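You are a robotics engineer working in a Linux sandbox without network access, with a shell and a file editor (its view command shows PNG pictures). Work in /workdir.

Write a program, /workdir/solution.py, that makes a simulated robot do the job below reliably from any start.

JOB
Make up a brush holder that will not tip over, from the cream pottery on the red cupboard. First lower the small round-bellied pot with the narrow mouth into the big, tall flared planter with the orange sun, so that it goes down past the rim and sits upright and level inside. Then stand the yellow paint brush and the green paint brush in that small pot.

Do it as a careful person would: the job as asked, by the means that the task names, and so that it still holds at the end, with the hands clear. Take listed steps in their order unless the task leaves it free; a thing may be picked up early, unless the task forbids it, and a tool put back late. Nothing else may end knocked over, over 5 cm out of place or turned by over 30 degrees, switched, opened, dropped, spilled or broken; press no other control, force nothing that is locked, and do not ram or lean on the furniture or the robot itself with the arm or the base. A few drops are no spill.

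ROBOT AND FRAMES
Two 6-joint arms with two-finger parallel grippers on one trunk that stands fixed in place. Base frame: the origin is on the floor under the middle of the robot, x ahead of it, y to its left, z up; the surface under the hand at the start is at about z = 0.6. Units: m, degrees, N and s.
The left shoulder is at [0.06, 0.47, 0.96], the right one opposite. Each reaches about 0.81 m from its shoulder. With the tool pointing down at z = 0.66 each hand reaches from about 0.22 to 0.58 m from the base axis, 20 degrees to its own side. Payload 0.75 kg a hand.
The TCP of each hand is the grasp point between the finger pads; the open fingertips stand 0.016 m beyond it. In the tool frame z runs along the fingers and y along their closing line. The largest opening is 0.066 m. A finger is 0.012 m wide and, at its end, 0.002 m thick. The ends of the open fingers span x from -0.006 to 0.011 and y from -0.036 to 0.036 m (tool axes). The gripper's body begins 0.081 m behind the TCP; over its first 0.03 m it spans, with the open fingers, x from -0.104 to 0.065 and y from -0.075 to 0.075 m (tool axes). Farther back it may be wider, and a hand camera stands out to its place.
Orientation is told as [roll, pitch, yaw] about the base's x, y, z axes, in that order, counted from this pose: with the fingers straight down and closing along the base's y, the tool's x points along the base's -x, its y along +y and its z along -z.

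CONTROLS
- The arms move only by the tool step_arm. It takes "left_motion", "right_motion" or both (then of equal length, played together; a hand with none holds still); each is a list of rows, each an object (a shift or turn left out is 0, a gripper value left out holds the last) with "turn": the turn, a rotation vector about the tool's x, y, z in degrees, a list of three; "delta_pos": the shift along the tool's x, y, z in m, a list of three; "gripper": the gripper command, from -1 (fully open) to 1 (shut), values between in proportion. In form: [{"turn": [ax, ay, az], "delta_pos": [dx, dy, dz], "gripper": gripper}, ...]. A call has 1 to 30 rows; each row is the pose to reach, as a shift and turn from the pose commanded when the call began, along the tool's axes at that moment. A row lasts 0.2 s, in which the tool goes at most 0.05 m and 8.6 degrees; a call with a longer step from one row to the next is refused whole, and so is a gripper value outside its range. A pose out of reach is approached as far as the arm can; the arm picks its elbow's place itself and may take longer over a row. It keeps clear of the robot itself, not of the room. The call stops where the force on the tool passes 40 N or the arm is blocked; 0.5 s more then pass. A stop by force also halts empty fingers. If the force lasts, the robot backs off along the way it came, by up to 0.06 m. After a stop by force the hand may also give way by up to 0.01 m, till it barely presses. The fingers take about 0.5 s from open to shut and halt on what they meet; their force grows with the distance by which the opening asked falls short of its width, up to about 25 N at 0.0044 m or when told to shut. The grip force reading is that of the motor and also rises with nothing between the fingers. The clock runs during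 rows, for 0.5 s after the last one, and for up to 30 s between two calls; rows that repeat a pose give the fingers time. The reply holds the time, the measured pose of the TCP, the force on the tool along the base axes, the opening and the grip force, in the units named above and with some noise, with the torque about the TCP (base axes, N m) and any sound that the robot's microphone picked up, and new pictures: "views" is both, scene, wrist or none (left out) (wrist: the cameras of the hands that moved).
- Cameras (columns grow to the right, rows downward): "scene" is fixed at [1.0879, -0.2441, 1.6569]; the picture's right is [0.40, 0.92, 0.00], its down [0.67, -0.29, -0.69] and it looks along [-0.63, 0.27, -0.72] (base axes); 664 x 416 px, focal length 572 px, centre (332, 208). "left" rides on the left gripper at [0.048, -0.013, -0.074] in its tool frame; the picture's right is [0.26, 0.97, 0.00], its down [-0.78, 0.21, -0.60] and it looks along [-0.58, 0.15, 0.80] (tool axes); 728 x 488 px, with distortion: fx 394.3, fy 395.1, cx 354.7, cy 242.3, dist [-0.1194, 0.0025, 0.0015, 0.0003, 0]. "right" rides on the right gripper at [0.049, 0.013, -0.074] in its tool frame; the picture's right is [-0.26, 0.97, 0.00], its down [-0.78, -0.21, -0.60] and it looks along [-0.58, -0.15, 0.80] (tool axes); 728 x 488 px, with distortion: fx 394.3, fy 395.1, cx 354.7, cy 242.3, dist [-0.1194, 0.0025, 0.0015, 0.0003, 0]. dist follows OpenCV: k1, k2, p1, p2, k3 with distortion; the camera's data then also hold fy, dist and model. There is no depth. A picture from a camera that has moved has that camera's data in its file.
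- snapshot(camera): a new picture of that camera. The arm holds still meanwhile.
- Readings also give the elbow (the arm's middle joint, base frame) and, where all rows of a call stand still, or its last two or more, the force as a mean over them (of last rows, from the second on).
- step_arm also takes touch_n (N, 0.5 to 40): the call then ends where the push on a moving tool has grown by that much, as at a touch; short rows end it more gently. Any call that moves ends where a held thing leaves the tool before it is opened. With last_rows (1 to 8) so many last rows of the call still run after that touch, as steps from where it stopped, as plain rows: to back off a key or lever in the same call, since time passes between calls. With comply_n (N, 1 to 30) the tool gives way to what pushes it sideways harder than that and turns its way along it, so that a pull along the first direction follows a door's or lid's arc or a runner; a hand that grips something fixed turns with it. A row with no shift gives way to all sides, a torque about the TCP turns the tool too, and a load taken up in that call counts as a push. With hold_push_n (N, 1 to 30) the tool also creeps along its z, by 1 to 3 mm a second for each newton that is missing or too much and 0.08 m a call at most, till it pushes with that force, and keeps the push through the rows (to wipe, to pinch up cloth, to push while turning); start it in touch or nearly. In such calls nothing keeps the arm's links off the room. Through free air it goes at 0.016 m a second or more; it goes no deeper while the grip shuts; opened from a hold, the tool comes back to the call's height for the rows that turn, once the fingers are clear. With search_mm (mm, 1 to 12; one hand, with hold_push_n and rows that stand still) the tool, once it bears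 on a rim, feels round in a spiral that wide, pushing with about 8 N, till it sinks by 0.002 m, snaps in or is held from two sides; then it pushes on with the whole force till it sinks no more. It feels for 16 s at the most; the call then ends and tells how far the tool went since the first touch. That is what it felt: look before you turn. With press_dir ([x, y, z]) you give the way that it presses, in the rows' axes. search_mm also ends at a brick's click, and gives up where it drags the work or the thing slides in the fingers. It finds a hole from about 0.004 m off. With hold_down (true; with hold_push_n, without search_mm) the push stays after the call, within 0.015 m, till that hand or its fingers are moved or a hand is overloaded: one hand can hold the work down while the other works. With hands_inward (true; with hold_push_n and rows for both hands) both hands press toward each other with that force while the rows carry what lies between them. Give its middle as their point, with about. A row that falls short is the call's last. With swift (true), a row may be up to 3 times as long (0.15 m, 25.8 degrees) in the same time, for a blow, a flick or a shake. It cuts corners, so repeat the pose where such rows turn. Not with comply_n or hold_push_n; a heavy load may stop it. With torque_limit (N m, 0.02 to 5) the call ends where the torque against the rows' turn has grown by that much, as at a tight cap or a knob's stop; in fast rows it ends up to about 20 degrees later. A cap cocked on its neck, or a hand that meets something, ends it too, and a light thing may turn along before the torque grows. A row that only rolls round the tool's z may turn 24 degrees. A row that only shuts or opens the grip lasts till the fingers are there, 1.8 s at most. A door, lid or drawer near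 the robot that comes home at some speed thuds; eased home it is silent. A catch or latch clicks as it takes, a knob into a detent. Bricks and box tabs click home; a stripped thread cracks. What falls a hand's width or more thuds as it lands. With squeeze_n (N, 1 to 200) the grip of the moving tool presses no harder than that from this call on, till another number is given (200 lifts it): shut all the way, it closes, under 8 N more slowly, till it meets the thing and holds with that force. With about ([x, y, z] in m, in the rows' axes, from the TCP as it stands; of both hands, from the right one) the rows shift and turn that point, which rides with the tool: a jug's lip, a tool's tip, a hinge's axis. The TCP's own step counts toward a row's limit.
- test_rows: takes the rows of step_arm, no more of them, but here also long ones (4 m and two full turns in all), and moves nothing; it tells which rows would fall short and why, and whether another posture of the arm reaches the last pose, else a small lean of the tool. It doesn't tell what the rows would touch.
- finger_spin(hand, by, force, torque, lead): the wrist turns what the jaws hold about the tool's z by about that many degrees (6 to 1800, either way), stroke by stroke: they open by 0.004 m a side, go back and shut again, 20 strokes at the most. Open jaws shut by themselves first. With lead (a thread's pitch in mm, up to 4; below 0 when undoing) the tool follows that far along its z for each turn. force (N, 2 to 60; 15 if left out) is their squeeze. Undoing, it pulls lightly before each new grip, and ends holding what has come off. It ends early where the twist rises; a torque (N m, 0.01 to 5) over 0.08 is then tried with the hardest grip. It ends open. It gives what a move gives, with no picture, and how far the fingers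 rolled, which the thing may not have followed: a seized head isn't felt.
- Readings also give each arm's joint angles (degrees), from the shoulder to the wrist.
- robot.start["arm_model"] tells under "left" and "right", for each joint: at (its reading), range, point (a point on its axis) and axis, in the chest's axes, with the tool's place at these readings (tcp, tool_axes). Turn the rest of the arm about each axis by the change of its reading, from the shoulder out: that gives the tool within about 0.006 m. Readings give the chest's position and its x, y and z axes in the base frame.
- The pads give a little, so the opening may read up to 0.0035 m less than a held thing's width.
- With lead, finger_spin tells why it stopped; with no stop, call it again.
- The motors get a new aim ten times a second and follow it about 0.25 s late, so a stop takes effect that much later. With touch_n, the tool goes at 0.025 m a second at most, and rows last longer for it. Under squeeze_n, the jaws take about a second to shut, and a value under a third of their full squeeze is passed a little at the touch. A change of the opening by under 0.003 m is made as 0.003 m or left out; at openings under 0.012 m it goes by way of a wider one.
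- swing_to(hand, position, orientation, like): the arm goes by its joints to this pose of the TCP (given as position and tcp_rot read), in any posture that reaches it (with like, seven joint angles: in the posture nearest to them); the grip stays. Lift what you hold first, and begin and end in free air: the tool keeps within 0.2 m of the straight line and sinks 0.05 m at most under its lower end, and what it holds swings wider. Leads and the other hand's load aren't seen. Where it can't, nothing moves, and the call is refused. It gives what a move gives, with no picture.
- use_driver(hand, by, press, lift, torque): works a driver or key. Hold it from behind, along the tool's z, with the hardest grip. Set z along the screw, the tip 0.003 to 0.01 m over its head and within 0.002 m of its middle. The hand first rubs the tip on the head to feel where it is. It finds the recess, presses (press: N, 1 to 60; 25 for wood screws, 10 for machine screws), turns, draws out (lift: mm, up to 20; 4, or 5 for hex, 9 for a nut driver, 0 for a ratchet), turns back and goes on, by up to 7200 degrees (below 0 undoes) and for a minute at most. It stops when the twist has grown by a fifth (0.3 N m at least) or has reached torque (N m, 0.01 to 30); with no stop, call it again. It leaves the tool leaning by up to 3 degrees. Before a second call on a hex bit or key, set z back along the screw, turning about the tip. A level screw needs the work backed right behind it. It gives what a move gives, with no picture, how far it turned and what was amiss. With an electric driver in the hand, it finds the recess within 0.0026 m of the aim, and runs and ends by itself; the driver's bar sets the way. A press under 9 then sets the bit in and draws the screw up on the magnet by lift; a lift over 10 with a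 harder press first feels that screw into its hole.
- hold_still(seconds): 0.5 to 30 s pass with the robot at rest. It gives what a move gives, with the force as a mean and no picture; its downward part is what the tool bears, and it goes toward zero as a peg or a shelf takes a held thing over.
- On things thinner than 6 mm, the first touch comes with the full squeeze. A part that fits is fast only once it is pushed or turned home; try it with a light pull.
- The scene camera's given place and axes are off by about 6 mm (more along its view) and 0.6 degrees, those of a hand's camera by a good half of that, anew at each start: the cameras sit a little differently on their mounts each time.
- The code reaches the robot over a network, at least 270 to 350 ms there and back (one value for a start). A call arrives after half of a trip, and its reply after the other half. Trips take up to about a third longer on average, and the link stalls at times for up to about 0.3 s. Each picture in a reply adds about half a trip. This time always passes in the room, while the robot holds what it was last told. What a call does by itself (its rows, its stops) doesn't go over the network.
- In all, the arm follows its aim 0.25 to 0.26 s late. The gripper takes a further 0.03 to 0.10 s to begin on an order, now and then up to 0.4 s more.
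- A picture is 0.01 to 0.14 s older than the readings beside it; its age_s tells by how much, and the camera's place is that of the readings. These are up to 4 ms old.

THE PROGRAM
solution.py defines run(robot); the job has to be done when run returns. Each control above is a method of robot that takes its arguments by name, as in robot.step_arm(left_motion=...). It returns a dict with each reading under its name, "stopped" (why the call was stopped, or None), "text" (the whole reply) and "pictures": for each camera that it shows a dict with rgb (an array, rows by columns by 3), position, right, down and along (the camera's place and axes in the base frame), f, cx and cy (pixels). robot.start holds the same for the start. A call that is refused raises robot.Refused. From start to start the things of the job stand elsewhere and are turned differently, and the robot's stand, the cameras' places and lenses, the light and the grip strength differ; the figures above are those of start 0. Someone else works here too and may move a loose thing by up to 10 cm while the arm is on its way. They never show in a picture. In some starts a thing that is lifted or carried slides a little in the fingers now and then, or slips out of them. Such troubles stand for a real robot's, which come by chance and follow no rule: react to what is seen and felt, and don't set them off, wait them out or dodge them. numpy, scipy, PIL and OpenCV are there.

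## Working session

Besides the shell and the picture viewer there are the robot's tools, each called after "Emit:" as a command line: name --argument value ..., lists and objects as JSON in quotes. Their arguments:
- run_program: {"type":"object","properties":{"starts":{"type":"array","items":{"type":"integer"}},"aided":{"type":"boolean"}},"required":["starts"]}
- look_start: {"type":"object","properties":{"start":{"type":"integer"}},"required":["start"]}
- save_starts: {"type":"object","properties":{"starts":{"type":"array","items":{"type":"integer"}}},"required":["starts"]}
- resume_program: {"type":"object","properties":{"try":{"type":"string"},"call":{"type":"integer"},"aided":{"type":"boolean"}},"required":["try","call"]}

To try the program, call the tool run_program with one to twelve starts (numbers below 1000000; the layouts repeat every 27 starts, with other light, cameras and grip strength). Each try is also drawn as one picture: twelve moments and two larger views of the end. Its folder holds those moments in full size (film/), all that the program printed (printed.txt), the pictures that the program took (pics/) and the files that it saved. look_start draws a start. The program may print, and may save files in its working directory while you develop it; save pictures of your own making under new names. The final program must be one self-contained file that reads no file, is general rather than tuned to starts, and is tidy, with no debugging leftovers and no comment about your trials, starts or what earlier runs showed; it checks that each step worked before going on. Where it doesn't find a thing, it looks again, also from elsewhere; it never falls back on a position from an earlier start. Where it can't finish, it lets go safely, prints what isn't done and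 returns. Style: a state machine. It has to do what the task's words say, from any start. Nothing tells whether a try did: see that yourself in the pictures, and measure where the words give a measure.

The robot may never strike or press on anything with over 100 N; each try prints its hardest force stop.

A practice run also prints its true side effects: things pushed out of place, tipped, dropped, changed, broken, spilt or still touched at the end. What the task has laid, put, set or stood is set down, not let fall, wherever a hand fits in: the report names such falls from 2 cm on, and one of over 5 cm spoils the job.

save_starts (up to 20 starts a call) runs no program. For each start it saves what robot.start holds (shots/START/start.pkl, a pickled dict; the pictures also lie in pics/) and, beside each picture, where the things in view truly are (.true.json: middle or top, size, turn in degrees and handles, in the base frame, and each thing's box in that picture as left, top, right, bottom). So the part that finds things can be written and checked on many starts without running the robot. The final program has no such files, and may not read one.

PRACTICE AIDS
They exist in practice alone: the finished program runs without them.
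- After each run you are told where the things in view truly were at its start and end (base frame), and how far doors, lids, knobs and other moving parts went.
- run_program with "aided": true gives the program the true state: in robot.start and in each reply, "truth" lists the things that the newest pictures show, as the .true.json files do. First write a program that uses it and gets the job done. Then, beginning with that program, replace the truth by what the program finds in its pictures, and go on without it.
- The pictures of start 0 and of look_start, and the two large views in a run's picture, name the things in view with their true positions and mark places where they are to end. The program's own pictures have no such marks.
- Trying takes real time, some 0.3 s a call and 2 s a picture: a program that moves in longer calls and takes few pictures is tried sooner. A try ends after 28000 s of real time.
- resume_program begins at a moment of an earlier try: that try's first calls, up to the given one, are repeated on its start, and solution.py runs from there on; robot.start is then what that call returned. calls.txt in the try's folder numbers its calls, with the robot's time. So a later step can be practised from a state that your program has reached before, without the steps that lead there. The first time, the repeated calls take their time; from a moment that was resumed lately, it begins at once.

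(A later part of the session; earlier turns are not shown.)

```bash
cd /workdir && cat src/i_job.py
```

```text
# ---------------------------------------------------------------- the job as a state machine

MAX_SETBACKS, MAX_PLANS = 16, 28
HELD_WIDTH = (0.001, 0.011)        # openings at which the fingers hold a wall or a handle
HARD_PLAN = 8                      # a plan that costs more is a reason to make room
TASKS = {"pot": "the small pot does not sit level in the planter",
         "yellow": "the yellow brush does not stand in the pot",
         "green": "the green brush does not stand in the pot"}


class Job:
    """Each state is a method that does one step, checks it and returns the next state."""

    def __init__(self, robot):
        self.robot, self.world = robot, World()
        for hand in HANDS:
            self.world.note_reading(hand, read_arm(hand, robot.start))
        self.arms = {hand: Arm(robot, self.world, hand) for hand in HANDS}
        self.pot, self.planter = self.world.things["pot"], self.world.things["planter"]
        self.order = [self.world.things[name] for name in TASKS]
        self.eye = np.array(robot.start["pictures"]["scene"]["position"])
        self.parked, self.moving = set(), HANDS[0]
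        self.looks = dict.fromkeys(HANDS, 0)                    # pictures that tied each hand to the room
        self.plans = dict.fromkeys(self.order, 0)
        self.failed = {thing: [] for thing in self.world.things.values()}
        self.slid = np.zeros(3)                                 # how far the planter has been slid
        self.setbacks = self.seatings = self.carries = 0
        self.plan = self.goal = self.wanted = None

    def run(self):
        state = self.survey
        while state:
            try:
                state = state()
            except Setback as setback:
                print("Setback:", setback)
                self.setbacks += 1
                state = self.recover if self.setbacks < MAX_SETBACKS else self.give_up

    # what is known

    def is_done(self, thing):
        if thing.inside is None:
            return False
        pose = self.world.where(thing)
        return thing is not self.pot or tilt(pose) < 8 * DEG and pose.p[2] < TOP + FLOOR + 0.006

    def to_do(self):
        """The things still to be dealt with. A pot that will not get more level is left as it is."""
        settled = self.pot.inside and (self.seatings > 2 or any(t.inside is self.pot for t in self.order))
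        left = [t for t in self.order if not self.is_done(t) and not (t is self.pot and settled)]
        if self.pot in left and self.plans[self.pot] >= MAX_PLANS:
            return []
        return [t for t in left if self.plans[t] < MAX_PLANS]

    def missing(self):
        return self.world.back is None or not all(t.known for t in (self.planter, self.pot, self.wanted))

    def held(self):
        return next((t for t in self.order if t.hand), None)

    def grips_something(self, hand):
        return HELD_WIDTH[0] < self.arms[hand].width < HELD_WIDTH[1]

    def grip_pose(self):
        thing = self.plan.thing
        return resting(thing, self.world.where(thing)) @ spun(self.plan.spin) @ self.plan.grip

    def goal_origin(self):
        """What `self.goal` is counted from: a goal in a vessel moves with the estimate of that vessel."""
        if self.plan.relay is not None:
            return np.zeros(3)
        vessel = goal_vessel(self.world, self.plan.thing)
        if not vessel.known:
            raise Setback(f"the {vessel.name} is no longer where it was")
        return self.world.where(vessel).p

    def goal_tool(self, share=0.0):
        """The tool pose that has the held thing at its goal, or this share of the way up from it."""
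        thing, goal = self.plan.thing, self.goal.shifted(self.goal_origin())
        rise = goal_rise(self.world, thing, goal) if self.plan.relay is None else 0.03 * UP
        return goal.shifted(share * rise) @ self.world.local(thing).inv()

    # looking and going places

    def take_in(self, pictures):
        """Feeds pictures to the estimate; returns the last one and how each thing matched in it."""
        views = [View(name, pictures[name], self.world.readings) for name in ("scene",) + HANDS if name in pictures]
        for i, view in enumerate(views):
            matched = observe(self.world, view, views[:i])
            if view.camera != "scene" and sum(m[0] for m in matched.values()) > 60:
                self.looks[view.camera] += 1
        return view, matched

    def look(self, hand, scene=True):
        if self.held():
            self.world.allow_slide(self.held())
        pictures = self.arms[hand].rest(views="both" if scene else "wrist")["pictures"]
        if self.held() and not self.grips_something(self.held().hand):
            raise Setback(f"the {self.held().name} is no longer in the hand")
        return self.take_in({name: p for name, p in pictures.items() if name in ("scene", hand)})

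    def park(self, hand):
        if hand in self.parked:
            return
        self.moving = hand
        for q in choose_park(self.world, hand, self.eye):
            if self.arms[hand].travel(q):
                return self.parked.add(hand)
        raise Setback(f"no place to park the {hand} arm")

    def travel(self, hand, q, width=None):
        """Gets the other arm out of the way and goes to a true joint vector; tells whether there was a path."""
        self.park(other_hand(hand))
        self.parked.discard(hand)
        self.moving, thing = hand, self.held()
        return self.arms[hand].travel(q, width, thing and (thing, self.world.local(thing)))

    def face(self, hand, targets, steep=False, avoid=()):
        """Points a hand's camera at the targets; tells whether that could be done."""
        self.park(other_hand(hand))
        q = choose_view(self.world, hand, targets, steep, avoid)
        return q is not None and self.travel(hand, q, FULL_OPEN)

    def back_off(self, hand):
        """Leaves whatever the hand is close to, by the straight way that has most room."""
        arm, space = self.arms[hand], Space(self.world, hand)
        ways = unit([UP, UP - arm.tool.axis, -arm.tool.axis])
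        q = inverse(hand, arm.tool.shifted(ways[:, None] * np.linspace(0.01, 0.06, 6)[:, None]))
        room = np.minimum(space.clearance(np.nan_to_num(q), arm.width), 0.03).mean(1)
        room[space.slack(q)[:, -1].min(1) < -2 * DEG] = -1
        if room.max() > -1 and space.clearance(self.world.joints(hand), arm.width) < 0.04:
            arm.line(arm.tool.shifted(0.06 * ways[room.argmax()]))

    def press_down(self, hand, target):
        """Sinks onto a tool pose in which the fingertips or the load meet what is under them."""
        arm = self.arms[hand]
        arm.line(target.shifted(0.01 * UP), 0.012)
        arm.trim(target.shifted(0.01 * UP), 0.003)
        arm.line(target.shifted(-0.003 * UP), 0.006, free=False)

    # states

    def survey(self):
        self.take_in(self.robot.start["pictures"])
        for hand in HANDS:
            self.arms[hand].resync()
        for hand in HANDS:
            self.park(hand)
        self.take_in(self.robot.snapshot(camera="scene")["pictures"])
        return self.decide

    def decide(self):
        if self.world.upset and self.pot.inside:
            return self.inspect
        to_do = self.to_do()
        if not to_do:
            return self.finish
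        thing = self.wanted = self.pot if self.pot in to_do else min(to_do, key=lambda t: self.plans[t] // 7)
        self.plans[thing] += 1
        if self.missing():
            return self.search
        if thing is self.pot and self.world.upset:
            return self.examine
        self.plan = choose_plan(self.world, thing, self.failed[thing])
        hand = self.plan.hand if self.plan else min(HANDS, key=lambda h: length(SHOULDER[h] - self.world.where(thing).p))
        if self.looks[hand] < 2 or self.plan is None and self.plans[thing] % 2:
            self.looks[hand] += 1
            if self.face(hand, self.world.where(thing).apply(thing.spheres()[0][::5])):
                self.look(hand)
            return self.decide
        if self.plan is None or self.plan.cost > HARD_PLAN:
            others = [t for t in to_do if t is not thing and t.known]
            self.plan = choose_slide(self.world, [thing] + others, self.slid) or self.plan
        if self.plan is None:
            print(f"No way is seen to get the {thing.name} to its place")
            self.plans[thing] += 6
            return self.decide
        return self.approach

    def search(self):
        """Looks for what is missing: with the arms out of the way, into the planter, then all along the top."""
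        for hand in HANDS:
            self.park(hand)
        self.world.upset |= not self.pot.known
        for hand in HANDS:
            if self.missing():
                self.look(hand)
        stops = []
        if self.planter.known:
            stops.append(self.world.where(self.planter).apply(self.planter.rings[-1, ::8]))
        if self.world.back is not None:
            normal, offset = self.world.back
            middle = (offset - TOP_DEPTH / 2) * normal + TOP * UP
            along = np.cross(UP, normal)
            for side in middle @ along + np.array([0, 0.2, -0.2, 0.4, -0.4]) - 0.45 * normal[1]:
                stops += [middle + side * along + depth * normal + 0.06 * heading(np.arange(3) * 2.1)
                          for depth in (0.09, -0.09)]
        for targets in stops:
            if not self.missing():
                return self.decide
            for hand in sorted(HANDS, key=lambda h: length(SHOULDER[h] - targets.mean(0))):
                if self.face(hand, targets):
                    self.look(hand)
                    break
        if self.missing():
            print(f"What is needed for the {self.wanted.name} was not found")
            self.plans[self.wanted] += MAX_PLANS // 2
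        return self.decide

    def examine(self):
        """Looks at the pot from two places above it, to tell whether it still stands upright."""
        spot, views, eyes = self.world.middle(self.pot), [], []
        hand = min(HANDS, key=lambda h: length(SHOULDER[h] - spot))
        for _ in range(2):
            if self.face(hand, spot + 0.05 * heading(np.arange(4) * np.pi / 2), True, eyes):
                views.append(self.look(hand)[0])
                eyes.append(self.world.camera(views[-1]).p)
        score, pose = find_attitude(self.world, views or [self.look(hand)[0]], spot)
        self.world.forget(self.pot)
        if score > 0.25:
            self.world.upset = False
            self.world.put_on_top(self.pot, pose, 0.004)
            self.look(hand)
        return self.decide

    def approach(self):
        hand, thing = self.plan.hand, self.plan.thing
        planned, start = self.grip_pose(), self.world.where(thing).p
        if not self.travel(hand, inverse(hand, hover(thing, planned)), opening(thing)):
            self.failed[thing].append((hand, planned))
            return self.decide
        self.world.loosen(thing, [0.002, 0.002, 0])
        view, _ = self.look(hand)
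        if thing.on_top and thing.known and self.world.evidence(view, thing)[0] < 0.1:
            self.world.forget(thing)
        if not thing.known or length(self.grip_pose().p - planned.p) > 0.015:
            return self.decide
        if not np.isfinite(Space(self.world, hand).cost(top_stages(thing, self.grip_pose()[None]), -0.002)[0]):
            return self.decide
        if thing is self.planter:
            self.plan = self.plan._replace(relay=self.plan.relay.shifted(self.world.where(thing).p - start))
        self.arms[hand].trim(hover(thing, self.grip_pose()), 0.005)
        return self.push if self.plan.push else self.grasp

    def push(self):
        """Tips the fallen pot back onto its base by the top of its rim."""
        arm, target = self.arms[self.plan.hand], self.grip_pose()
        start, end, upright = righting_stroke(self.world.where(self.pot))
        arm.line(target, 0.012)
        arm.trim(target)
        self.world.upset = True
        arm.line(target.shifted(end - start), 0.005, free=False)
        self.world.put_on_top(self.pot, upright, 0.01)
        arm.line(hover(self.pot, arm.tool))
        return self.decide

    def grasp(self):
        hand, thing = self.plan.hand, self.plan.thing
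        arm, target = self.arms[hand], self.grip_pose()
        self.failed[thing].append((hand, target))
        if is_pottery(thing):
            arm.line(target, 0.012)
            arm.trim(target)
        else:
            dip = abs(target.R[2, 1]) * (arm.width - 0.008) / 2       # the lower fingertip meets the top first
            self.press_down(hand, target.shifted(dip * UP))
        self.look(hand, scene=False)
        if not thing.known or length(self.grip_pose().p - arm.tool.p) > 0.014:
            raise Setback(f"the {thing.name} is not between the fingers")
        if not is_pottery(thing) and dip > 0.001:
            arm.line(target.shifted(-0.003 * UP), 0.002, width=0.012, free=False)
        arm.rest(0, rows=2)
        if not self.grips_something(hand):
            raise Setback(f"the fingers missed the {thing.name}")
        if thing is self.planter:
            return self.slide
        miss = (arm.tool.inv() @ self.grip_pose()).p * [1, 0, 1]
        held = (spun(self.plan.spin if is_pottery(thing) else 0) @ self.plan.grip).inv().shifted(miss)
        turn = np.array([7, 1, 4] if is_pottery(thing) else [1, 4, 1]) * DEG
        self.world.put(thing, held, [0.001] * 3, turn, hand, pivot=np.zeros(3))
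        self.carries = 0
        return self.lift

    def slide(self):
        """Draws the planter along the top, with the gripped side eased up so that it trails and cannot trip."""
        arm, start = self.arms[self.plan.hand], self.world.where(self.planter).p
        tool, shift = arm.tool, (self.plan.relay.p - start) * [1, 1, 0]
        ease = 0.003 * UP if (tool.p - start) @ shift > 0 else 0
        self.slid += shift
        arm.line(tool.shifted(shift + ease), 0.004, free=False)
        arm.line(tool.shifted(shift), 0.004, free=False)
        moved = (arm.tool.p - tool.p) * [1, 1, 0]
        self.slid += moved - shift
        arm.rest(POT_OPEN, rows=2)
        self.world.put_on_top(self.planter, self.world.where(self.planter).shifted(moved), 0.004)
        for thing in self.order:
            if thing.inside:
                self.world.put_inside(thing, self.world.where(thing).shifted(moved), thing.inside)
        arm.line(hover(self.planter, arm.tool))
        self.failed[self.planter].pop()
        return self.inspect

    def lift(self):
        thing, hand = self.held(), self.held().hand
        arm, low = self.arms[hand], self.world.where(thing).p
        rise = 0.04
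        if self.planter.known and length((low - self.world.where(self.planter).p)[:2]) < self.planter.radius:
            rise = max(TOP + FLOOR + 0.125 - low[2], 0.01)
        arm.line(arm.tool.shifted(rise * UP), 0.012)
        view, _ = self.look(hand)
        colour, bare, _ = self.world.evidence(view, thing)
        if bare > 0.3 and bare > colour:
            raise Setback(f"the {thing.name} is not seen in the hand")
        return self.carry

    def choose_goal(self):
        """Picks the end pose that suits the grip as it now is; failing that, a place on the top."""
        thing, hand = self.held(), self.held().hand
        space, grip = Space(self.world, hand), self.world.local(thing).inv()[None]

        def best(poses, costs):
            costs = costs + 0.5 * length((inverse(hand, poses @ grip) - self.world.joints(hand)) * REACH)
            order = cheapest(np.nan_to_num(costs.ravel(), nan=np.inf, posinf=np.inf), 1)
            return poses[np.unravel_index(order[0], costs.shape)] if len(order) else None

        def best_on_top(spots, costs):
            return best(spots[:, None] @ spun(spins(thing)[0]), top_costs(space, thing, spots, grip)[:, 0] + costs[:, None])

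        goal, relay = None, self.plan.relay
        if self.carries <= 3 and relay is None and goal_vessel(self.world, thing).known:
            poses, costs = goal_poses(self.world, thing)
            goal = best(poses, costs + goal_costs(space, thing, poses, grip)[0])
        elif self.carries <= 3 and relay is not None and room_on_top(self.world, thing, relay[None])[0] > 0:
            goal = best_on_top(relay[None], np.zeros(1))
        if goal is None:
            spots, costs = free_spots(self.world, thing)
            goal = best_on_top(spots, costs + 0.5 * self.world.random.random(len(costs)))
            if goal is None:
                raise Setback(f"no place is seen for the {thing.name}")
            self.plan = self.plan._replace(relay=resting(thing, goal))
        self.goal = goal.shifted(-self.goal_origin())

    def carry(self):
        thing, hand = self.held(), self.held().hand
        self.carries += 1
        if self.carries > 7:
            raise Setback(f"the {thing.name} cannot be brought anywhere")
        self.choose_goal()
        planned = self.goal_tool(1)
        if not self.travel(hand, inverse(hand, planned)):
            return self.carry
        self.look(hand)
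        if self.plan.relay is None and not goal_vessel(self.world, thing).known:
            return self.carry
        above = self.goal_tool(1)
        if length(above.p - planned.p) > 0.02 or length(rotvec(above.R @ planned.R.T)) > 6 * DEG:
            return self.carry
        self.arms[hand].trim(above, 0.005)
        return self.lower

    def lower(self):
        thing, hand = self.held(), self.held().hand
        arm = self.arms[hand]
        if self.plan.relay is None:
            halfway = self.goal_tool(0.5 if is_pottery(thing) else 0.7)
            arm.line(halfway)
            arm.trim(halfway)
            self.look(hand)
        bears_on_it = is_pottery(thing) or self.plan.relay is not None
        if bears_on_it:
            self.press_down(hand, self.goal_tool())
        else:
            arm.line(self.goal_tool(), 0.01, free=False)
        for _ in range(2):
            self.look(hand, scene=not bears_on_it)
            off = self.world.where(thing).p - self.goal.p - self.goal_origin()
            if off[2] < (0.004 if bears_on_it else 0.008) and length(off[:2]) < 0.015:
                return self.release
            if off[2] > 0.015 or length(off[:2]) >= 0.015:
                break
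            arm.line(self.goal_tool().shifted(-0.004 * UP), 0.005, free=False)
        if off[2] < 0.008 and length(off[:2]) < 0.015:
            return self.release
        raise Setback(f"the {thing.name} does not go down to its place")

    def release(self):
        thing, hand = self.held(), self.held().hand
        arm, pose = self.arms[hand], self.world.where(thing)
        if self.plan.relay is not None:
            self.world.put_on_top(thing, pose, 0.004)
            arm.rest(POT_OPEN if is_pottery(thing) else POT_LOOSE, rows=2)
            arm.line(hover(thing, arm.tool))
            self.failed[thing].pop()
            self.look(hand)
            return self.decide
        if is_pottery(thing):
            upright = Pose(pose.p * [1, 1, 0] + (TOP + FLOOR) * UP, rot(np.cross(pose.axis, UP)) @ pose.R)
            self.world.put_inside(thing, upright, self.planter)
            self.seatings += 1
            arm.rest(POT_LOOSE, rows=2)
            arm.line(backed(arm.tool, 0.03))
            arm.line(arm.tool.shifted(0.04 * UP))
        else:
            self.world.put_inside(thing, pose, self.pot)
            arm.rest(BRUSH_OPEN, rows=2)
            arm.line(backed(arm.tool, 0.06))
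        return self.inspect

    def inspect(self):
        """Looks into the planter from above and finds anew what is in it."""
        contents, eyes = [t for t in self.order if t.inside], []
        self.world.upset &= not self.pot.inside
        centre = self.world.where(self.planter).p
        targets = centre + 0.11 * UP + 0.06 * heading(np.arange(4) * np.pi / 2)
        for hand in (self.moving, self.moving, other_hand(self.moving)):
            if not self.face(hand, targets, True, eyes):
                continue
            for thing in contents:
                if thing is not self.pot:
                    self.world.forget(thing)
            view, matched = self.look(hand)
            eyes.append(self.world.camera(view).p)
            fits, count = matched.get("pot", (0, 0))
            if self.pot.inside and fits < 0.55 * count:
                self.world.forget(self.pot)
                observe(self.world, view)
            if all(self.is_done(thing) for thing in contents):
                break
        return self.decide

    def recover(self):
        """Goes on with what is still in the hand; else lets go, backs off and looks afresh."""
        hand, thing = self.moving, self.held()
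        arm = self.arms[hand]
        if thing and self.grips_something(hand) and self.carries <= 7:
            self.carries += 1
            return self.lift
        self.world.upset |= self.wanted is self.pot
        if thing:
            self.let_go()
        elif arm.width < POT_LOOSE:
            arm.rest(POT_LOOSE, rows=2)
        self.back_off(hand)
        self.look(hand)
        return self.decide

    def let_go(self):
        """Lowers what is held straight down until it bears on something, and opens the hand."""
        thing = self.held()
        arm = self.arms[thing.hand]
        lowest = self.world.where(thing).apply(thing.spheres()[0])[:, 2].min() - 0.01
        self.world.forget(thing)
        if self.grips_something(arm.hand):
            try:
                arm.line(arm.tool.shifted((TOP - lowest) * UP), 0.008, free=False, touch_n=10)
            except Setback:
                pass
        arm.rest(POT_OPEN, rows=2)

    def finish(self):
        for hand in HANDS:
            self.park(hand)
        self.take_in(self.robot.snapshot(camera="scene")["pictures"])
        return self.decide if self.to_do() else self.report

    def give_up(self):
        try:
            if self.held():
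                self.let_go()
            self.arms[self.moving].rest(max(self.arms[self.moving].width, POT_LOOSE))
            self.back_off(self.moving)
            for hand in HANDS:
                self.park(hand)
        except Setback as setback:
            print("Setback:", setback)
        return self.report

    def report(self):
        undone = [TASKS[thing.name] for thing in self.order if not self.is_done(thing)]
        print("Not done: " + "; ".join(undone) if undone else "Done: the pot sits in the planter and both brushes stand in it")


def run(robot):
    Job(robot).run()
```

```bash
cd /workdir && cat src/z_dev.py lib.py tr.sh t_plan.py; ls runs | tail -40
```

```text
# ================= dev only
import pickle as _pk, time as _tm, traceback as _tb
np.set_printoptions(suppress=True, linewidth=200, precision=1)
_LOG, _N, _STATES = [], [0], []
_TR = open("trace.txt", "w")
def _t(*a):
    print(*a, file=_TR, flush=True)
class _Rec:
    def __init__(s, r): s.r = r; s.Refused = r.Refused; s.start = r.start; _LOG.append(("start", {}, r.start))
    def __getattr__(s, n):
        def f(**k):
            o = getattr(s.r, n)(**k); _LOG.append((n, k, o)); return o
        return f
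def _overlay(world, view, rgb):
    im = (255 * (rgb[:, :, ::-1] / 255.) ** .75).astype('u1').copy()
    things = [t for t in world.things.values() if t.known]
    if view.camera != 'scene': things.append(world.fingers[view.camera])
    for thing, f, u, ok, scale, J in world.gather(view, things, world.x):
        for p, o in zip(u, ok):
            if o: cv2.circle(im, (int(round(p[0] * 8)), int(round(p[1] * 8))), 8 if len(u) > 2 else 20, (255, 255, 0) if thing.name in ('pot', 'yellow') else (255, 0, 255) if thing.name == 'green' else (0, 255, 0), -1 if len(u) > 2 else 1, cv2.LINE_AA, 3)
    return im
def _pose(w, t):
    if not t.known: return t.name[:3] + "?"
    P = w.where(t); c = P.p if is_pottery(t) else P.p + .09 * P.axis
    s = t.name[:3] + ("*" if t.hand else "@" if t.inside else "") + str(np.round(1e3 * c).astype(int).tolist()).replace(" ", "")
    tilt = np.degrees(np.arccos(np.clip(P.axis[2], -1, 1)))
    return s + ("t%.0f" % tilt if is_pottery(t) and 30 > tilt > .5 else "t%.0fy%.0f" % (tilt, np.degrees(bearing(P.axis))) if tilt >= 30 else "" if is_pottery(t) else "t%.0fy%.0f" % (tilt, np.degrees(np.arctan2(P.axis[1], P.axis[0]))))
_vi = View.__init__
def _vinit(s, camera, picture, readings): _vi(s, camera, picture, readings); s.rgb = picture["rgb"]
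View.__init__ = _vinit
_ob = observe
def observe(world, view, *a, **k):
    _STATES.append(dict(call=len(_LOG) - 1, camera=view.camera, x=world.x.copy(), P=world.P.astype("f8"), readings={h: (r.q, r.pose.p, r.pose.R, r.width, r.angles) for h, r in world.readings.items()}, mounts={h: (m.p, m.R) for h, m in world.mounts.items()}, back=world.back, bare=world.bare.copy(),
        things={n: (t.pose.p, t.pose.R, t.hand, t.inside and t.inside.name) for n, t in world.things.items() if t.known}))
    m = _ob(world, view, *a, **k); n = _N[0]; _N[0] += 1
    im = _overlay(world, view, view.rgb); cv2.putText(im, f"{n} c{len(_LOG) - 1}", (5, 25), 0, .7, (0, 255, 255), 2)
    cv2.imwrite(f"v{n:03d}.jpg", im)
    _t(f"  v{n} {view.camera[0]}", *[_pose(world, t) for t in world.things.values() if t.name not in ("bowl", "cup")], *[f"{k[:3]}{a}/{b}" for k, (a, b) in m.items() if k not in ("bowl", "cup")])
    return m
def _truth():
    o = next((o for _, _, o in _LOG[::-1] if o.get("pictures")), {})
    tr = o.get("truth") or []
    tr = tr.get("things", []) if isinstance(tr, dict) else tr
    out = []
    for t in tr:
        n = {"sun pinch pot": "pot", "sun planter": "pla", "paint brush": "br"}.get(t.get("name"))
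        if n and "centre" in t: out.append(n + str(np.round(1e3 * np.array(t["centre"])).astype(int).tolist()).replace(" ", "") + "t%.0fy%.0f" % (t.get("tilt", 0), t.get("yaw", 0)))
    if out: _t("     TRUE", *sorted(set(out)))
_ti = Job.take_in
def _take_in(s, pictures):
    r = _ti(s, pictures); _truth(); return r
Job.take_in = _take_in
INJECT = {}   #INJ
_RNG = []
_se = Arm.send
def _send(s, commands, width=None, **o):
    th = next((t for t in s.world.things.values() if t.hand == s.hand), None)
    if not _RNG: _RNG.append(np.random.default_rng(int(abs(s.world.readings["left"].q.sum()) * 1e6)))
    if th is None or _STATE[0] != "carry" or len(commands) < 9 or INJECT.get(th.name, 0) <= 0: return _se(s, commands, width, **o)
    INJECT[th.name] -= 1
    k = int(len(commands) * _RNG[0].uniform(*INJECT.get("range", (.1, .95))))
    a = max(k - 24, 0)
    if a: _se(s, commands[:a], width, **o)
    batch = np.array(commands[a:k + 4])
    steps = tool_at(s.hand, s.command).inv() @ tool_at(s.hand, batch)
    rows = [{"delta_pos": p.tolist(), "turn": turn.tolist()} for p, turn in zip(steps.p, rotvec(steps.R) / DEG)]
    rows[k - a]["gripper"] = 0.5
    r = s.robot.step_arm(**{s.hand + "_motion": rows}); s.note(r); s.command = batch[-1]
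    if r["stopped"]: s.resync()
    P = s.world.where(th); _t("  INJECTED", th.name, k, "of", len(commands), 1e3 * (P.p + P.axis * th.height / 2), "t%.0f" % np.degrees(tilt(P)))
    _se(s, [s.command] * 2, 0)
    raise Setback("injected drop of " + th.name)
Arm.send = _send
_STATE = [None]
_fo = Arm.follow
def _follow(s, legs, *a, **k):
    try: _fo(s, legs, *a, **k)
    finally:
        g = tool_at(s.hand, np.array(legs[-1][-1])); o = _LOG[-1][2]
        _t(f"    c{len(_LOG) - 1} {s.hand[0]} legs{len(legs)} err", 1e3 * (s.tool.p - g.p), "%.1fdeg" % np.degrees(length(rotvec(s.tool.R @ g.R.T))), "q", np.round(np.degrees(s.world.readings[s.hand].q)).astype(int), "F", np.array(o.get(s.hand + "_contact_force", 0)), "w%.1f" % (1e3 * s.width), o.get("stopped") or "")
Arm.follow = _follow
def _wrap(name):
    f = getattr(Job, name)
    def g(s, *a, **k):
        _STATE[0] = name
        _t(name, "" if s.wanted is None else s.wanted.name, "t=%.0f" % next((o["clock"] for _, _, o in _LOG[::-1] if "clock" in o), 0), "w", *["%.1f" % (1e3 * x.width) for x in s.arms.values()])
        try: r = f(s, *a, **k)
        except Setback as e: _t("SETBACK", e); raise
        if name == "decide" and r == s.approach:
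            p = s.plan; g = p.grip
            _t("  plan", p.hand, p.thing.name, "g%.0f" % np.degrees(np.arcsin(g.R[1, 2])) if is_pottery(p.thing) else "s%.0f p%.0f%s" % (1e3 * g.apply(np.array([[.003, 0, .013]]))[0, 2], np.degrees(np.arcsin(-g.R[2, 2])), "f" if g.R[2, 0] < 0 else ""), "spin%.0f" % np.degrees(p.spin), "cost%.1f" % p.cost, None if p.relay is None else 1e3 * p.relay.p)
        return r
    setattr(Job, name, g)
for _n in ("survey decide search examine push approach grasp slide lift carry lower release inspect recover finish give_up").split():
    if hasattr(Job, _n): _wrap(_n)
_run = run
def run(robot):
    try: _run(_Rec(robot))
    except Exception:
        _t(_tb.format_exc()); print(_tb.format_exc()[-600:])
    finally:
        for _, _, o in _LOG:
            for p in o.get("pictures", {}).values():
                p["rgb"] = cv2.imencode(".png", p["rgb"])[1] if p["rgb"].ndim == 3 else p["rgb"]
        _pk.dump(_LOG, open("log.pkl", "wb")); _pk.dump(_STATES, open("states.pkl", "wb"))
"""dev helpers: load the sources as one module, truth, overlays"""
import glob,pickle,json,sys,time
import numpy as np,cv2
np.set_printoptions(suppress=True,linewidth=200,precision=3)
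exec(compile(''.join(open(f).read() for f in sorted(glob.glob('/workdir/src/[a-y]_*.py'))),'/workdir/all.py','exec'))
open('/workdir/all.py','w').write(''.join(open(f).read() for f in sorted(glob.glob('/workdir/src/[a-y]_*.py'))))
from logm import grid as montage
NAMES={'pot':'sun pinch pot','planter':'sun planter','bowl':'sun bowl','cup':'doodled cup'}
def truth(s):
    out={};br=[]
    for s2 in (s,s+27,s-27):
      for c in('scene','left','right'):
        try: th=json.load(open(f'/workdir/shots/{s2}/pics/000_{c}.true.json'))['things']
        except FileNotFoundError: continue
        for t in th:
            for n,k in NAMES.items():
                if t['name']==k and n not in out: out[n]=np.array(t.get('centre',t.get('top')))
            if t['name']=='paint brush' and not any(length(np.array(t['centre'])-b[0])<.01 for b in br): br.append((np.array(t['centre']),np.radians(t['yaw'])))
            if t['name']=='key bunch':
                n=heading(np.radians(t['yaw']+70));out['back']=(n,n@np.array(t['centre'])+.283);out['keys']=np.array(t['centre'])
    br.sort(key=lambda b:b[0]@out['back'][0] if 'back' in out else b[0][0]+b[0][1])
    for n,b in zip(('yellow','green'),br): out[n]=b
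    return out
def overlay(world,view,rgb):
    im=(255*(rgb[:,:,::-1]/255.)**.75).astype('u1').copy()
    things=[t for t in world.things.values() if t.known]
    if view.camera!='scene': things.append(world.fingers[view.camera])
    for thing,f,u,ok,scale,J in world.gather(view,things,world.x):
        for p,o in zip(u,ok):
            if o: cv2.circle(im,(int(round(p[0]*8)),int(round(p[1]*8))),8 if len(u)>2 else 20,(255,255,0) if thing.name in('pot','yellow') else (255,0,255) if thing.name=='green' else (0,255,0),-1 if len(u)>2 else 1,cv2.LINE_AA,3)
    return im
def errors(world,T):
    o={}
    for n,t in world.things.items():
        if n not in T: continue
        if not t.known: o[n]=None;continue
        P=world.where(t)
        if isinstance(t,Vessel): o[n]=np.round(1e3*(P.p-T[n])[:2]).astype(int).tolist()
        else: o[n]=np.round(np.r_[1e3*(P.p+.09*P.axis-T[n][0])[:2],(np.degrees(np.arctan2(P.axis[1],P.axis[0])-T[n][1])+180)%360-180]).astype(int).tolist()
    return o
_RUNS={}
def load_run(r):
    if r not in _RUNS:
        d=glob.glob(f'/workdir/runs/{r}')[0];_RUNS.clear();_RUNS[r]=(pickle.load(open(d+'/log.pkl','rb')),pickle.load(open(d+'/states.pkl','rb')))
    return _RUNS[r]
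def state(r,n):
    """world before observe n, its view, rgb"""
    L,S=load_run(r);s=S[n];w=World();w.x,w.P,w.back,w.bare=s['x'].copy(),s['P'].copy(),s['back'],s['bare'].copy()
    w.readings={h:Reading(q,Pose(p,R),wd,a) for h,(q,p,R,wd,a) in s['readings'].items()};w.mounts={h:Pose(*m) for h,m in s['mounts'].items()}
    for k,(p,R,h,i) in s['things'].items():t=w.things[k];t.pose,t.hand,t.inside=Pose(p,R),h,i and w.things[i]
    w.back_seen=()
    return (w,)+view_of(r,n,w)
def view_of(r,n,w):
    L,S=load_run(r);s=S[n];p=dict(L[s['call']][2]['pictures'][s['camera']]);p['rgb']=cv2.imdecode(p['rgb'],1)
    return View(s['camera'],p,{h:Reading(q,Pose(pp,R),wd,a) for h,(q,pp,R,wd,a) in s['readings'].items()}),p['rgb']
def show(w,t):
    if not t.known:return t.name[:3]+'?'
    P=w.where(t);c=P.p if is_pottery(t) else P.p+.09*P.axis
    return t.name[:3]+('*' if t.hand else '@' if t.inside else '')+str(np.round(1e3*c).astype(int).tolist()).replace(' ','')+'t%.0f'%np.degrees(tilt(P))+('' if is_pottery(t) else 'y%.0f'%np.degrees(np.arctan2(P.axis[1],P.axis[0])))
def crop(w,v,im,thing,size=.11,px=300):
    c=w.camera(v).inv().apply(w.where(thing,v).p[None]+.09*UP);u=v.pixels(c)[0];k=px/(2*size*v.f[0]/c[0,2])
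    return cv2.warpAffine(im,np.array([[k,0,px/2-k*u[0]],[0,k,px/2-k*u[1]]]),(px,px),flags=cv2.INTER_CUBIC)
#!/bin/sh
# tr.sh RUN  -> compact state list ; tr.sh RUN from to -> lines
f=$(ls -d /workdir/runs/$1)/trace.txt
if [ -z "$2" ]; then grep -n -E '^[a-zA-Z]|^  plan' $f | sed -E 's/^([0-9]+):([a-z_]{3})[a-z_]* +[a-z]* t=.*/\1\2/; s/^[0-9]+:  plan (.)[a-z]* (...)[a-z]*/[\1 \2/; s/ None$/]/; s/cost/c/; s/spin/r/' | tr '\n' ' '; echo; else sed -n "$2,$3p" $f | sed -E 's/ +/ /g; s/\[ /[/g; s/legs1 //' | cut -c1-${4:-170}; fi
from lib import *
def truth_world(s):
    T=truth(s);w=World();d=pickle.load(open(f'shots/{s}/start.pkl','rb'))
    for h in HANDS:w.note_reading(h,read_arm(h,d))
    observe(w,View('scene',d['pictures']['scene'],w.readings))
    for h in HANDS:observe(w,View(h,d['pictures'][h],w.readings))
    if 'back' in T:w.back=T['back']
    for n,t in w.things.items():
        if n in T:w.put_on_top(t,Pose(T[n],np.eye(3)) if is_pottery(t) else lying(*T[n]),.002)
    w.bare|=length((CELLS-T.get('keys',CELLS[0,0]))[...,:2])>.14
    for h in HANDS:w.x[w.at[h,'joints']]=0
    return w
def desc(w,p):
    if p is None:return 'NONE'
    t=p.thing;g=p.grip
    if is_pottery(t):d='g%d'%round(np.degrees(np.arcsin(g.R[1,2])))
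    else:d='s%d p%d r%d'%(1e3*g.apply(np.array([[.003,0,.013]]))[0,2],round(np.degrees(np.arcsin(-g.R[2,2]))),round(np.degrees(p.spin)))+('f' if g.R[2,0]<0 else '')
    return f"{p.hand[0]} {d} {p.cost:.1f}"+('' if p.relay is None else ' ->')
if __name__=='__main__':
  for s in (range(27) if len(sys.argv)<2 else map(int,sys.argv[1].split(','))):
    w=truth_world(s);out=[];moved=np.zeros(3);t0=time.time()
    for n in('pot','yellow','green'):
        t=w.things[n];o=[]
        for k in range(4):
            p=choose_plan(w,t)
            if p is None or p.cost>HARD_PLAN:
                p2=choose_slide(w,[t]+[w.things[m] for m in('yellow','green') if m!=n and not w.things[m].inside],moved)
                if p2:
                    p=p2;d=p.relay.p-w.where(p.thing).p;moved=moved+d;o.append('SLIDE%s a%.0f'%(np.round(1e3*d[:2]),(np.degrees(p.spin-np.arctan2(d[1],d[0]))+180)%360-180))
                    for x in w.things.values():
                        if x.inside:x.pose=x.pose.shifted(d)
            o.append(desc(w,p))
            if p is None or p.relay is None:break
            w.put_on_top(p.thing,p.relay,.002)
        goals,c=goal_poses(w,t)
        if p is not None:
            c=goal_costs(Space(w,p.hand,without=t,other_arm=False),t,goals,p.grip[None])[0]+c;G=goals[c.argmin()];T=G@p.grip
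            o[-1]+=' (%.1f'%c.min()+(')' if n=='pot' else ' l%.0f a%.0f)'%(np.degrees(np.arccos(G.axis[2])),(np.degrees(np.arctan2(G.axis[1],G.axis[0])-np.arctan2(T.axis[1],T.axis[0])))%360-180))
        G=goals[c.argmin()]
        if n!='pot':G=Pose(G.p,rot(5*DEG*unit(np.cross(UP,G.axis)))@G.R)
        w.put(t,G,[0,0,0],[0,0,0],None,goal_vessel(w,t));out.append(n[0].upper()+': '+' '.join(o))
    print(s,' | '.join(out),'%.0fs'%(time.time()-t0),flush=True)
005_start8
006_start9
007_start0
008_start0
009_start0
009_start14
009_start8
009_start9
010_start1
010_start10
010_start11
010_start12
010_start2
010_start3
010_start4
010_start5
010_start6
010_start7
011_start13
011_start15
011_start16
011_start17
011_start18
011_start19
011_start20
011_start21
011_start22
011_start23
011_start24
011_start25
012_start27
012_start28
012_start29
012_start30
012_start31
012_start32
013_start27
013_start28
013_start30
013_start32
```

```bash
cd /workdir; ./tr.sh 013_start32 | cut -c1-2500; ./tr.sh 013_start32 1 75 200
```

```text
1sur 10dec 15dec [r pot g21 r60 c3.6] 17app 22gra 26lif 31car 37low 42rel 47dec [r pot g21 r50 c3.6] 49app 54gra 58lif 60:SETBACK the right arm stopped in row 7 (right hand): the held thing left the tool; the commanded pose is now the measured one 61rec 66dec 67exa 79dec [r pot g21 r250 c3.6] 81app 86gra 90lif 95car 102low 107rel 112dec [r pot g21 r40 c3.6] 114app 119gra 123lif 128car 133low 138rel 143dec [r pot g21 r250 c3.6] 145app 150gra 154lif 159car 162:SETBACK injected drop of pot 163rec 167dec 168exa 180dec [r pot g21 r40 c3.6] 182app 188gra 192lif 197car 203low 209rel 214dec [r pot g21 r40 c3.6] 216app 221gra 225lif 230car 235low 241rel 246dec [r pot g21 r230 c3.6] 248app 253gra 257lif 262car 265:SETBACK injected drop of pot 266rec 270dec 271exa 283dec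 [r pot g21 r60 c3.6] 285app 290gra 295lif 300car 305low 311rel 316dec [r pot g21 r50 c3.6] 318app 323gra 327lif 332car 337low 342rel 347dec [r pot g21 r70 c3.6] 349app 354gra 358lif 363car 369low 374rel 379dec [r pot g21 r40 c3.6] 381app 386gra 390lif 395car 400car 406low 411rel 416dec [r pot g21 r60 c3.6] 418app 423gra 427lif 432car 439low 448rel 451ins 456dec [r yel s140 p15 r-10 c2.4] 458app 464gra 471:SETBACK the right arm stopped in row 1 (right hand): the force on the tool passed its limit at 40 N (the readings are from after the stop); the commanded pose is now the measured one 472rec 477dec [r yel s105 p-5 r-10 c3.4 [330.  -72.1 604. ] 479app 484gra 490lif 495car 498:SETBACK injected drop of yellow 499rec 504dec [r yel s123 p25 r-10 c2.2] 506app 511gra 519lif 524car 527:SETBACK injected drop of yellow 528rec 532dec 533dec [r gre s140 p15 r0 c0.2] 535app 541gra 547lif 552car 555:SETBACK injected drop of green 556rec 561dec 562sea 619dec 624dec 625dec 630dec 631dec 632sea 644dec [r gre s140 p5 r-19 c4.6] 646app 652dec 653sea 710dec 715dec 716dec 717fin 
survey t=0 w 66.1 66.1
 v0 s pot[338,-210,600] pla[453,-9,600] yel[253,-226,604]t90y-98 gre[489,-323,604]t90y99 pot84/84 pla66/66 yel18/18 gre18/18
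 v1 l pot[339,-205,600] pla[454,-5,600] yel[254,-221,604]t90y-98 gre[490,-319,604]t90y99 pot101/144 pla61/102 gre0/16
 v2 r pot[344,-202,600] pla[458,-2,600] yel[259,-218,604]t90y-98 gre[495,-313,604]t90y99 pot27/29 gre16/18
 TRUE br[265,-209,604]t0y-98 br[503,-306,604]t0y99 pla[465,8,657]t0y-170 pot[351,-194,641]t0y-168
 c3 l err [1.1 -2. -5.3] 0.2deg q [-29 -30 26 0 85 0] F [8.8 -6.1 4.1] w66.1 
 c4 r err [0.8 -1.2 -5. ] 0.5deg q [15 -28 38 4 70 -2] F [12.4 2.8 2.9] w66.1 
 v3 s pot[344,-202,600] pla[458,-2,600] yel[260,-218,604]t90y-98 gre[495,-313,604]t90y99 pot84/84 pla65/66 yel18/18 gre18/18
 TRUE br[265,-209,604]t0y-98 br[503,-306,604]t0y99 pot[351,-194,641]t0y-168
decide t=10 w 66.1 66.1
 c6 r err [-5.2 0.7 -2.9] 0.5deg q [28 30 27 53 37 56] F [-7.8 -5.9 7.3] w66.1 
 v4 s pot[344,-201,600] pla[458,-2,600] yel[260,-217,604]t90y-98 gre[495,-312,604]t90y99 pot84/84 pla65/66 yel18/18 gre18/18
 v5 r pot[345,-201,600] pla[459,-1,600] yel[260,-217,604]t90y-98 gre[496,-312,604]t90y99 pot170/170 yel15/18 gre13/18
 TRUE br[265,-209,604]t0y-98 br[503,-306,604]t0y99 pla[465,8,657]t0y-170 pot[351,-194,641]t0y-168
decide pot t=16 w 66.1 66.1
 plan right pot g21 spin60 cost3.6 None
approach pot t=16 w 66.1 66.1
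 c8 r err [1.3 -1.8 -1.3] 0.4deg q [27 39 18 52 39 13] F [-12.4 -5.5 6.6] w33.8 
 v6 s pot[345,-201,600] pla[459,-1,600] yel[261,-217,604]t90y-98 gre[496,-312,604]t90y99 pot67/84 pla65/66 yel18/18 gre18/18
 v7 r pot[345,-202,600] pla[459,-1,600] yel[261,-217,604]t90y-98 gre[496,-313,604]t90y99 pot157/188 pla30/36 yel12/12 gre9/9
 TRUE br[265,-209,604]t0y-98 br[503,-306,604]t0y99 pla[465,8,657]t0y-170 pot[351,-194,641]t0y-168
grasp pot t=21 w 66.1 33.8
 c10 r err [0.7 -2. 0.5] 0.5deg q [31 47 14 59 35 8] F [-8.3 -6.8 8.6] w33.8 
 v8 r pot[345,-202,600] pla[459,-1,600] yel[261,-217,604]t90y-98 gre[496,-313,604]t90y99 pot136/185 pla15/28 yel9/9
 TRUE br[265,-209,604]t0y-98 br[503,-306,604]t0y99 pla[465,8,657]t0y-170 pot[351,-194,641]t0y-168
lift pot t=27 w 66.1 5.3
 c13 r err [-3.4 0.2 -8.4] 0.8deg q [31 42 16 55 37 13] F [12. 6.8 -15.1] w4.9 
 v9 s pot*[343,-194,627]t5 pla[459,-1,600] yel[261,-217,604]t90y-98 gre[496,-313,604]t90y99 pot50/85 pla66/66 yel18/18 gre18/18
 v10 r pot*[344,-193,629]t5 pla[459,-1,600] yel[261,-217,604]t90y-98 gre[496,-313,604]t90y99 pot119/188 pla38/46 yel9/9 gre0/2
 TRUE br[265,-209,604]t0y-98 br[503,-306,604]t0y99 pla[465,8,657]t0y-170 pot[349,-188,670]t4y-170
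carry pot t=30 w 66.1 4.9
 c15 r err [1.8 -1.5 0.5] 0.3deg q [33 47 3 45 32 54] F [-12.1 -8.7 5.3] w4.6 
 v11 s pot*[400,-146,631]t4 pla[459,-1,600] yel[261,-217,604]t90y-98 gre[496,-313,604]t90y99 pot57/87 pla64/66 yel18/18 gre18/18
 v12 r pot*[400,-148,629]t3 pla[459,-1,600] yel[261,-217,604]t90y-98 gre[497,-313,604]t90y99 pot117/188 pla12/18 yel1/1 gre6/6
 TRUE br[265,-209,604]t0y-98 br[503,-306,604]t0y99 pla[465,8,657]t0y-170 pot[406,-142,670]t4y160
 c17 r err [-3.5 0.6 -1.4] 0.2deg q [35 47 2 38 31 62] F [-0.8 -2.1 -11.9] w4.6 
lower pot t=38 w 66.1 4.6
 c18 r err [-0.8 2.3 0.5] 0.2deg q [35 50 1 39 30 60] F [-11.3 -7.8 6.7] w4.6 
 c19 r err [0.3 2.1 3.2] 0.4deg q [35 51 0 40 29 58] F [-12.5 -8.4 10.6] w4.6 
 v13 r pot*[401,-148,599] pla[459,-1,600] yel[261,-217,604]t90y-98 gre[497,-313,604]t90y99 pot119/188 pla3/4 gre3/3
 TRUE br[265,-209,604]t0y-98 br[503,-306,604]t0y99 pla[465,8,657]t0y-170 pot[406,-140,641]t1y159
release pot t=42 w 66.1 4.6
 c22 r err [-2.5 0.3 1.7] 0.2deg q [33 42 6 38 32 60] F [12.4 9.1 -12.6] w34.6 
 v14 s pot[401,-147,600] pla[459,-1,600] yel[261,-217,604]t90y-98 gre[497,-313,604]t90y99 pot67/78 pla58/66 yel18/18 gre18/18
 v15 r pot[400,-148,600] pla[459,-1,600] yel[261,-218,604]t90y-98 gre[497,-314,604]t90y99 pot154/188 pla7/7 yel10/10 gre13/13
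 TRUE br[265,-209,604]t0y-98 br[503,-306,604]t0y99 pla[465,8,657]t0y-170 pot[406,-139,641]t0y159
decide pot t=48 w 66.1 34.6
 plan right pot g21 spin50 cost3.6 None
approach pot t=48 w 66.1 34.6
 c24 r err [0.3 0.6 2.2] 0.3deg q [30 45 3 50 39 30] F [-13.5 -6.6 6.6] w34.6 
 v16 s pot[400,-148,600] pla[459,-1,600] yel[261,-218,604]t90y-98 gre[497,-314,604]t90y99 pot59/78 pla58/66 yel18/18 gre18/18
 v17 r pot[400,-148,600] pla[459,-1,600] yel[261,-217,604]t90y-98 gre[497,-314,604]t90y99 pot146/188 pla23/39 yel5/5 gre0/7
 TRUE br[265,-209,604]t0y-98 br[503,-306,604]t0y99 pla[465,8,657]t0y-170 pot[406,-139,641]t0y159
grasp pot t=52 w 66.1 34.6
 c26 r err [1.4 -0.2 1.9] 0.4deg q [33 53 -2 52 36 28] F [-11.4 -8.8 9.3] w34.6 
 v18 r pot[400,-148,600] pla[459,-1,600] yel[261,-217,604]t90y-98 gre[497,-314,604]t90y99 pot96/178 pla17/21
 TRUE br[265,-209,604]t0y-98 br[503,-306,604]t0y99 pla[465,8,657]t0y-170 pot[406,-139,641]t0y159
lift pot t=58 w 66.1 7.2
 c30 r err [0.6 0.7 0.3] 0.6deg q [33 48 0 49 38 32] F [-2. -1.7 5. ] w0.0 
SETBACK the right arm stopped in row 7 (right hand): the held thing left the tool; the commanded pose is now the measured one
recover pot t=61 w 66.1 0.0
 c32 r err [0.6 -0.9 0. ] 0.2deg q [30 39 4 45 43 34] F [14.1 7.8 -9.2] w33.8 
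 v19 s pot[425,-99,629]t72y-115 pla[459,-1,600] yel[261,-217,604]t90y-98 gre[497,-313,604]t90y99 pot25/27 pla52/62 yel18/18 gre18/18
 v20 r pot[425,-98,629]t72y-116 pla[459,-1,600] yel[261,-217,604]t90y-98 gre[496,-313,604]t90y99 pot73/173 pla21/49 yel11/11 gre0/13
 TRUE br[265,-209,604]t0y-98 br[503,-306,604]t0y99 pla[465,8,657]t0y-170 pot[415,-124,641]t0y157
decide pot t=66 w 66.1 33.8
examine pot t=66 w 66.1 33.8
 c34 r err [2.2 -0. 1.4] 0.3deg q [36 33 10 36 33 96] F [12.5 7.7 -8.6] w66.1 
 v21 s pot[425,-98,630]t73y-115 pla[459,-1,600] yel[261,-217,604]t90y-98 gre[496,-313,604]t90y99 pot26/27 pla49/59 yel18/18 gre18/18
 v22 r pot[426,-98,630]t72y-115 pla[459,-1,600] yel[261,-217,604]t90y-98 gre[497,-313,604]t90y99 pot59/109 pla7/7 yel3/18 gre18/18
 TRUE br[265,-209,604]t0y-98 br[503,-306,604]t0y99 pla[465,8,657]t0y-170 pot[415,-124,641]t0y157
 c36 r err [-1.3 -0.9 4.3] 0.3deg q [43 30 -18 11 65 137] F [-0.2 -0.3 -8.3] w66.1 
 v23 s pot[426,-98,630]t73y-115 pla[459,-1,600] yel[261,-217,604]t90y-98 gre[497,-313,603]t90y99 pot26/27 pla49/59 yel18/18 gre18/18
 v24 r pot[426,-98,630]t73y-115 pla[459,-1,600] yel[261,-217,604]t90y-98 gre[497,-313,603]t90y99 pot40/66 pla51/60 yel18/18 gre18/18
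 TRUE br[265,-209,604]t0y-98 br[503,-306,604]t0y99 pla[465,8,657]t0y-170 pot[415,-124,641]t0y157
```

```bash
cd /workdir && ./tr.sh 010_start5 | cut -c1-1500; diff <(cat old/src_v2/f_space.py) src/f_space.py | head -120
```

```text
1sur 8dec 12dec [r pot g21 r60 c3.6] 14app 18gra 21lif 25car 29low 33rel 37dec [r pot g21 r50 c3.6] 39app 43gra 46lif 50car 54low 58rel 62dec [r pot g21 r230 c3.6] 64app 68gra 71lif 75car 80low 88rel 91ins 95dec [r yel s140 p15 r-10 c2.4] 97app 102gra 108lif 112car 117low 124rel 126ins 130dec [r gre s140 p15 r0 c1.3] 132app 136gra 140lif 144car 148low 155rel 157ins 161dec 162fin 
116a117,137
>     def hazard(self, q, load):
>         """How much harm it would do to lose the load at these joint vectors: high up, near an edge, over pottery."""
>         thing, pose = load[0], tool_at(self.hand, q) @ load[1]
>         middle = pose.p + pose.axis * thing.height / 2
>         harm = ((middle[..., 2] - TOP) / 0.12) ** 2 + 5 * ramp(self.world.inset(middle), 0.1, 0)
>         for other, into in self.things:
>             if isinstance(other, Vessel) and other.on_top:
>                 harm += 2 * ramp(length((middle @ into.R.T + into.p)[..., :2]) - other.radius, 0.06, 0)
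>         return harm + (15 * (1 - pose.axis[..., 2]) if isinstance(thing, Vessel) else 0)
> 
>     def waypoints(self, start, goal, spread):
>         """Random joint vectors near the way between two others, drawn both by the joints and by the tool's pose."""
>         random, count = self.world.random, 300
>         shares = np.clip(random.uniform(-0.3, 1.3, (3, count, 1)), 0, 1)
>         noise = spread * random.uniform(0.1, 1, (count, 1)) * random.standard_normal((count, 6))
>         by_joints = start + shares[0] * (goal - start) + (noise * [18, 18, 18, 10, 18, 10] - [0, 7 * spread, 0, 0, 0, 0]) * DEG
>         a, b = tool_at(self.hand, start), tool_at(self.hand, goal)
>         places = a.p + (b.p - a.p) * np.concatenate([shares[0], shares[0], shares[1]], 1) + 0.07 * noise[:, :3]
>         by_tool = inverse(self.hand, Pose(places, a.toward(b, (shares[0] + shares[2])[:, 0] / 2).R))
>         return random.permutation(np.vstack([by_joints, by_tool]))
> 
124c145
<             return self.clearance(q, width, load) > np.minimum((gaps - 0.003 + 0.2 * away).min(1), 0.028)
---
>             return self.clearance(q, width, load) > np.minimum((gaps - 0.003 + 0.2 * away).min(1), 0.025)
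130,132c151,162
<         if passable(start, goal):
<             return [goal]
<         random = self.world.random
---
>         def best_route(nodes):
>             nodes = nodes[self.slack(nodes).min(1) > 0]
>             nodes = np.vstack([ends, nodes[free(nodes)][:160]])
>             costs = length((nodes[:, None] - nodes) * REACH)
>             if load:
>                 harm = self.hazard(nodes, load)
>                 costs *= 0.3 + (harm[:, None] + harm + 4 * self.hazard((nodes[:, None] + nodes) / 2, load)) / 6
>             route = lazy_route(costs + 0.06, lambda i, j: passable(nodes[i], nodes[j]))
>             return None if route is None else nodes[route[1:]]
> 
>         if not load and passable(start, goal):
>             return ends[1:]
134,155c164,191
<             share = np.clip(random.uniform(-0.3, 1.3, (500, 1)), 0, 1)
<             nodes = start + share * (goal - start) + spread * random.uniform(0.2, 1, (500, 1)) * (
<                 random.standard_normal((500, 6)) * [18, 18, 18, 10, 18, 10] - [0, 12, 0, 0, 0, 0]) * DEG
<             nodes = nodes[(self.slack(nodes).min(1) > 0) & free(nodes)]
<             nodes = np.vstack([ends, nodes[:160]])
<             costs = length((nodes[:, None] - nodes) * REACH) + 0.06
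<             costs[0, 1] = costs[1, 0] = 0
<             checked = set()
<             for _ in range(200):
<                 before = dijkstra(costs, indices=1, return_predecessors=True)[1]
<                 if before[0] < 0:
<                     break
<                 route = [0]
<                 while route[-1] != 1:
<                     route.append(before[route[-1]])
<                 blocked = next((edge for edge in zip(route, route[1:])
<                                 if edge not in checked and not passable(*nodes[list(edge)])), None)
<                 if blocked is None:
<                     return list(nodes[route[1:]])
<                 checked.update(zip(route, route[1:route.index(blocked[1])]))
<                 costs[blocked] = costs[blocked[::-1]] = 0
<         return None
---
>             route = best_route(self.waypoints(start, goal, spread))
>             if route is not None:
>                 break
>         for spread in (5 * DEG, 2.5 * DEG):
>             if load and route is not None and len(route) > 1:
>                 near = np.tile(route[:-1], (80, 1))
>                 near[len(route) - 1:] += spread * self.world.random.standard_normal(near[len(route) - 1:].shape)
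>                 better = best_route(near)
>                 route = route if better is None else better
>         return route
> 
> 
> def lazy_route(costs, passable):
>     """The cheapest route from node 0 to node 1, or None; only edges that it would use are tested."""
>     checked = set()
>     for _ in range(300):
>         before = dijkstra(costs, indices=1, return_predecessors=True)[1]
>         if before[0] < 0:
>             break
>         route = [0]
>         while route[-1] != 1:
>             route.append(before[route[-1]])
>         blocked = next((edge for edge in zip(route, route[1:]) if edge not in checked and not passable(*edge)), None)
>         if blocked is None:
>             return route
>         checked.update(zip(route, route[1:route.index(blocked[1])]))
>         costs[blocked] = costs[blocked[::-1]] = 0
>     return None
```

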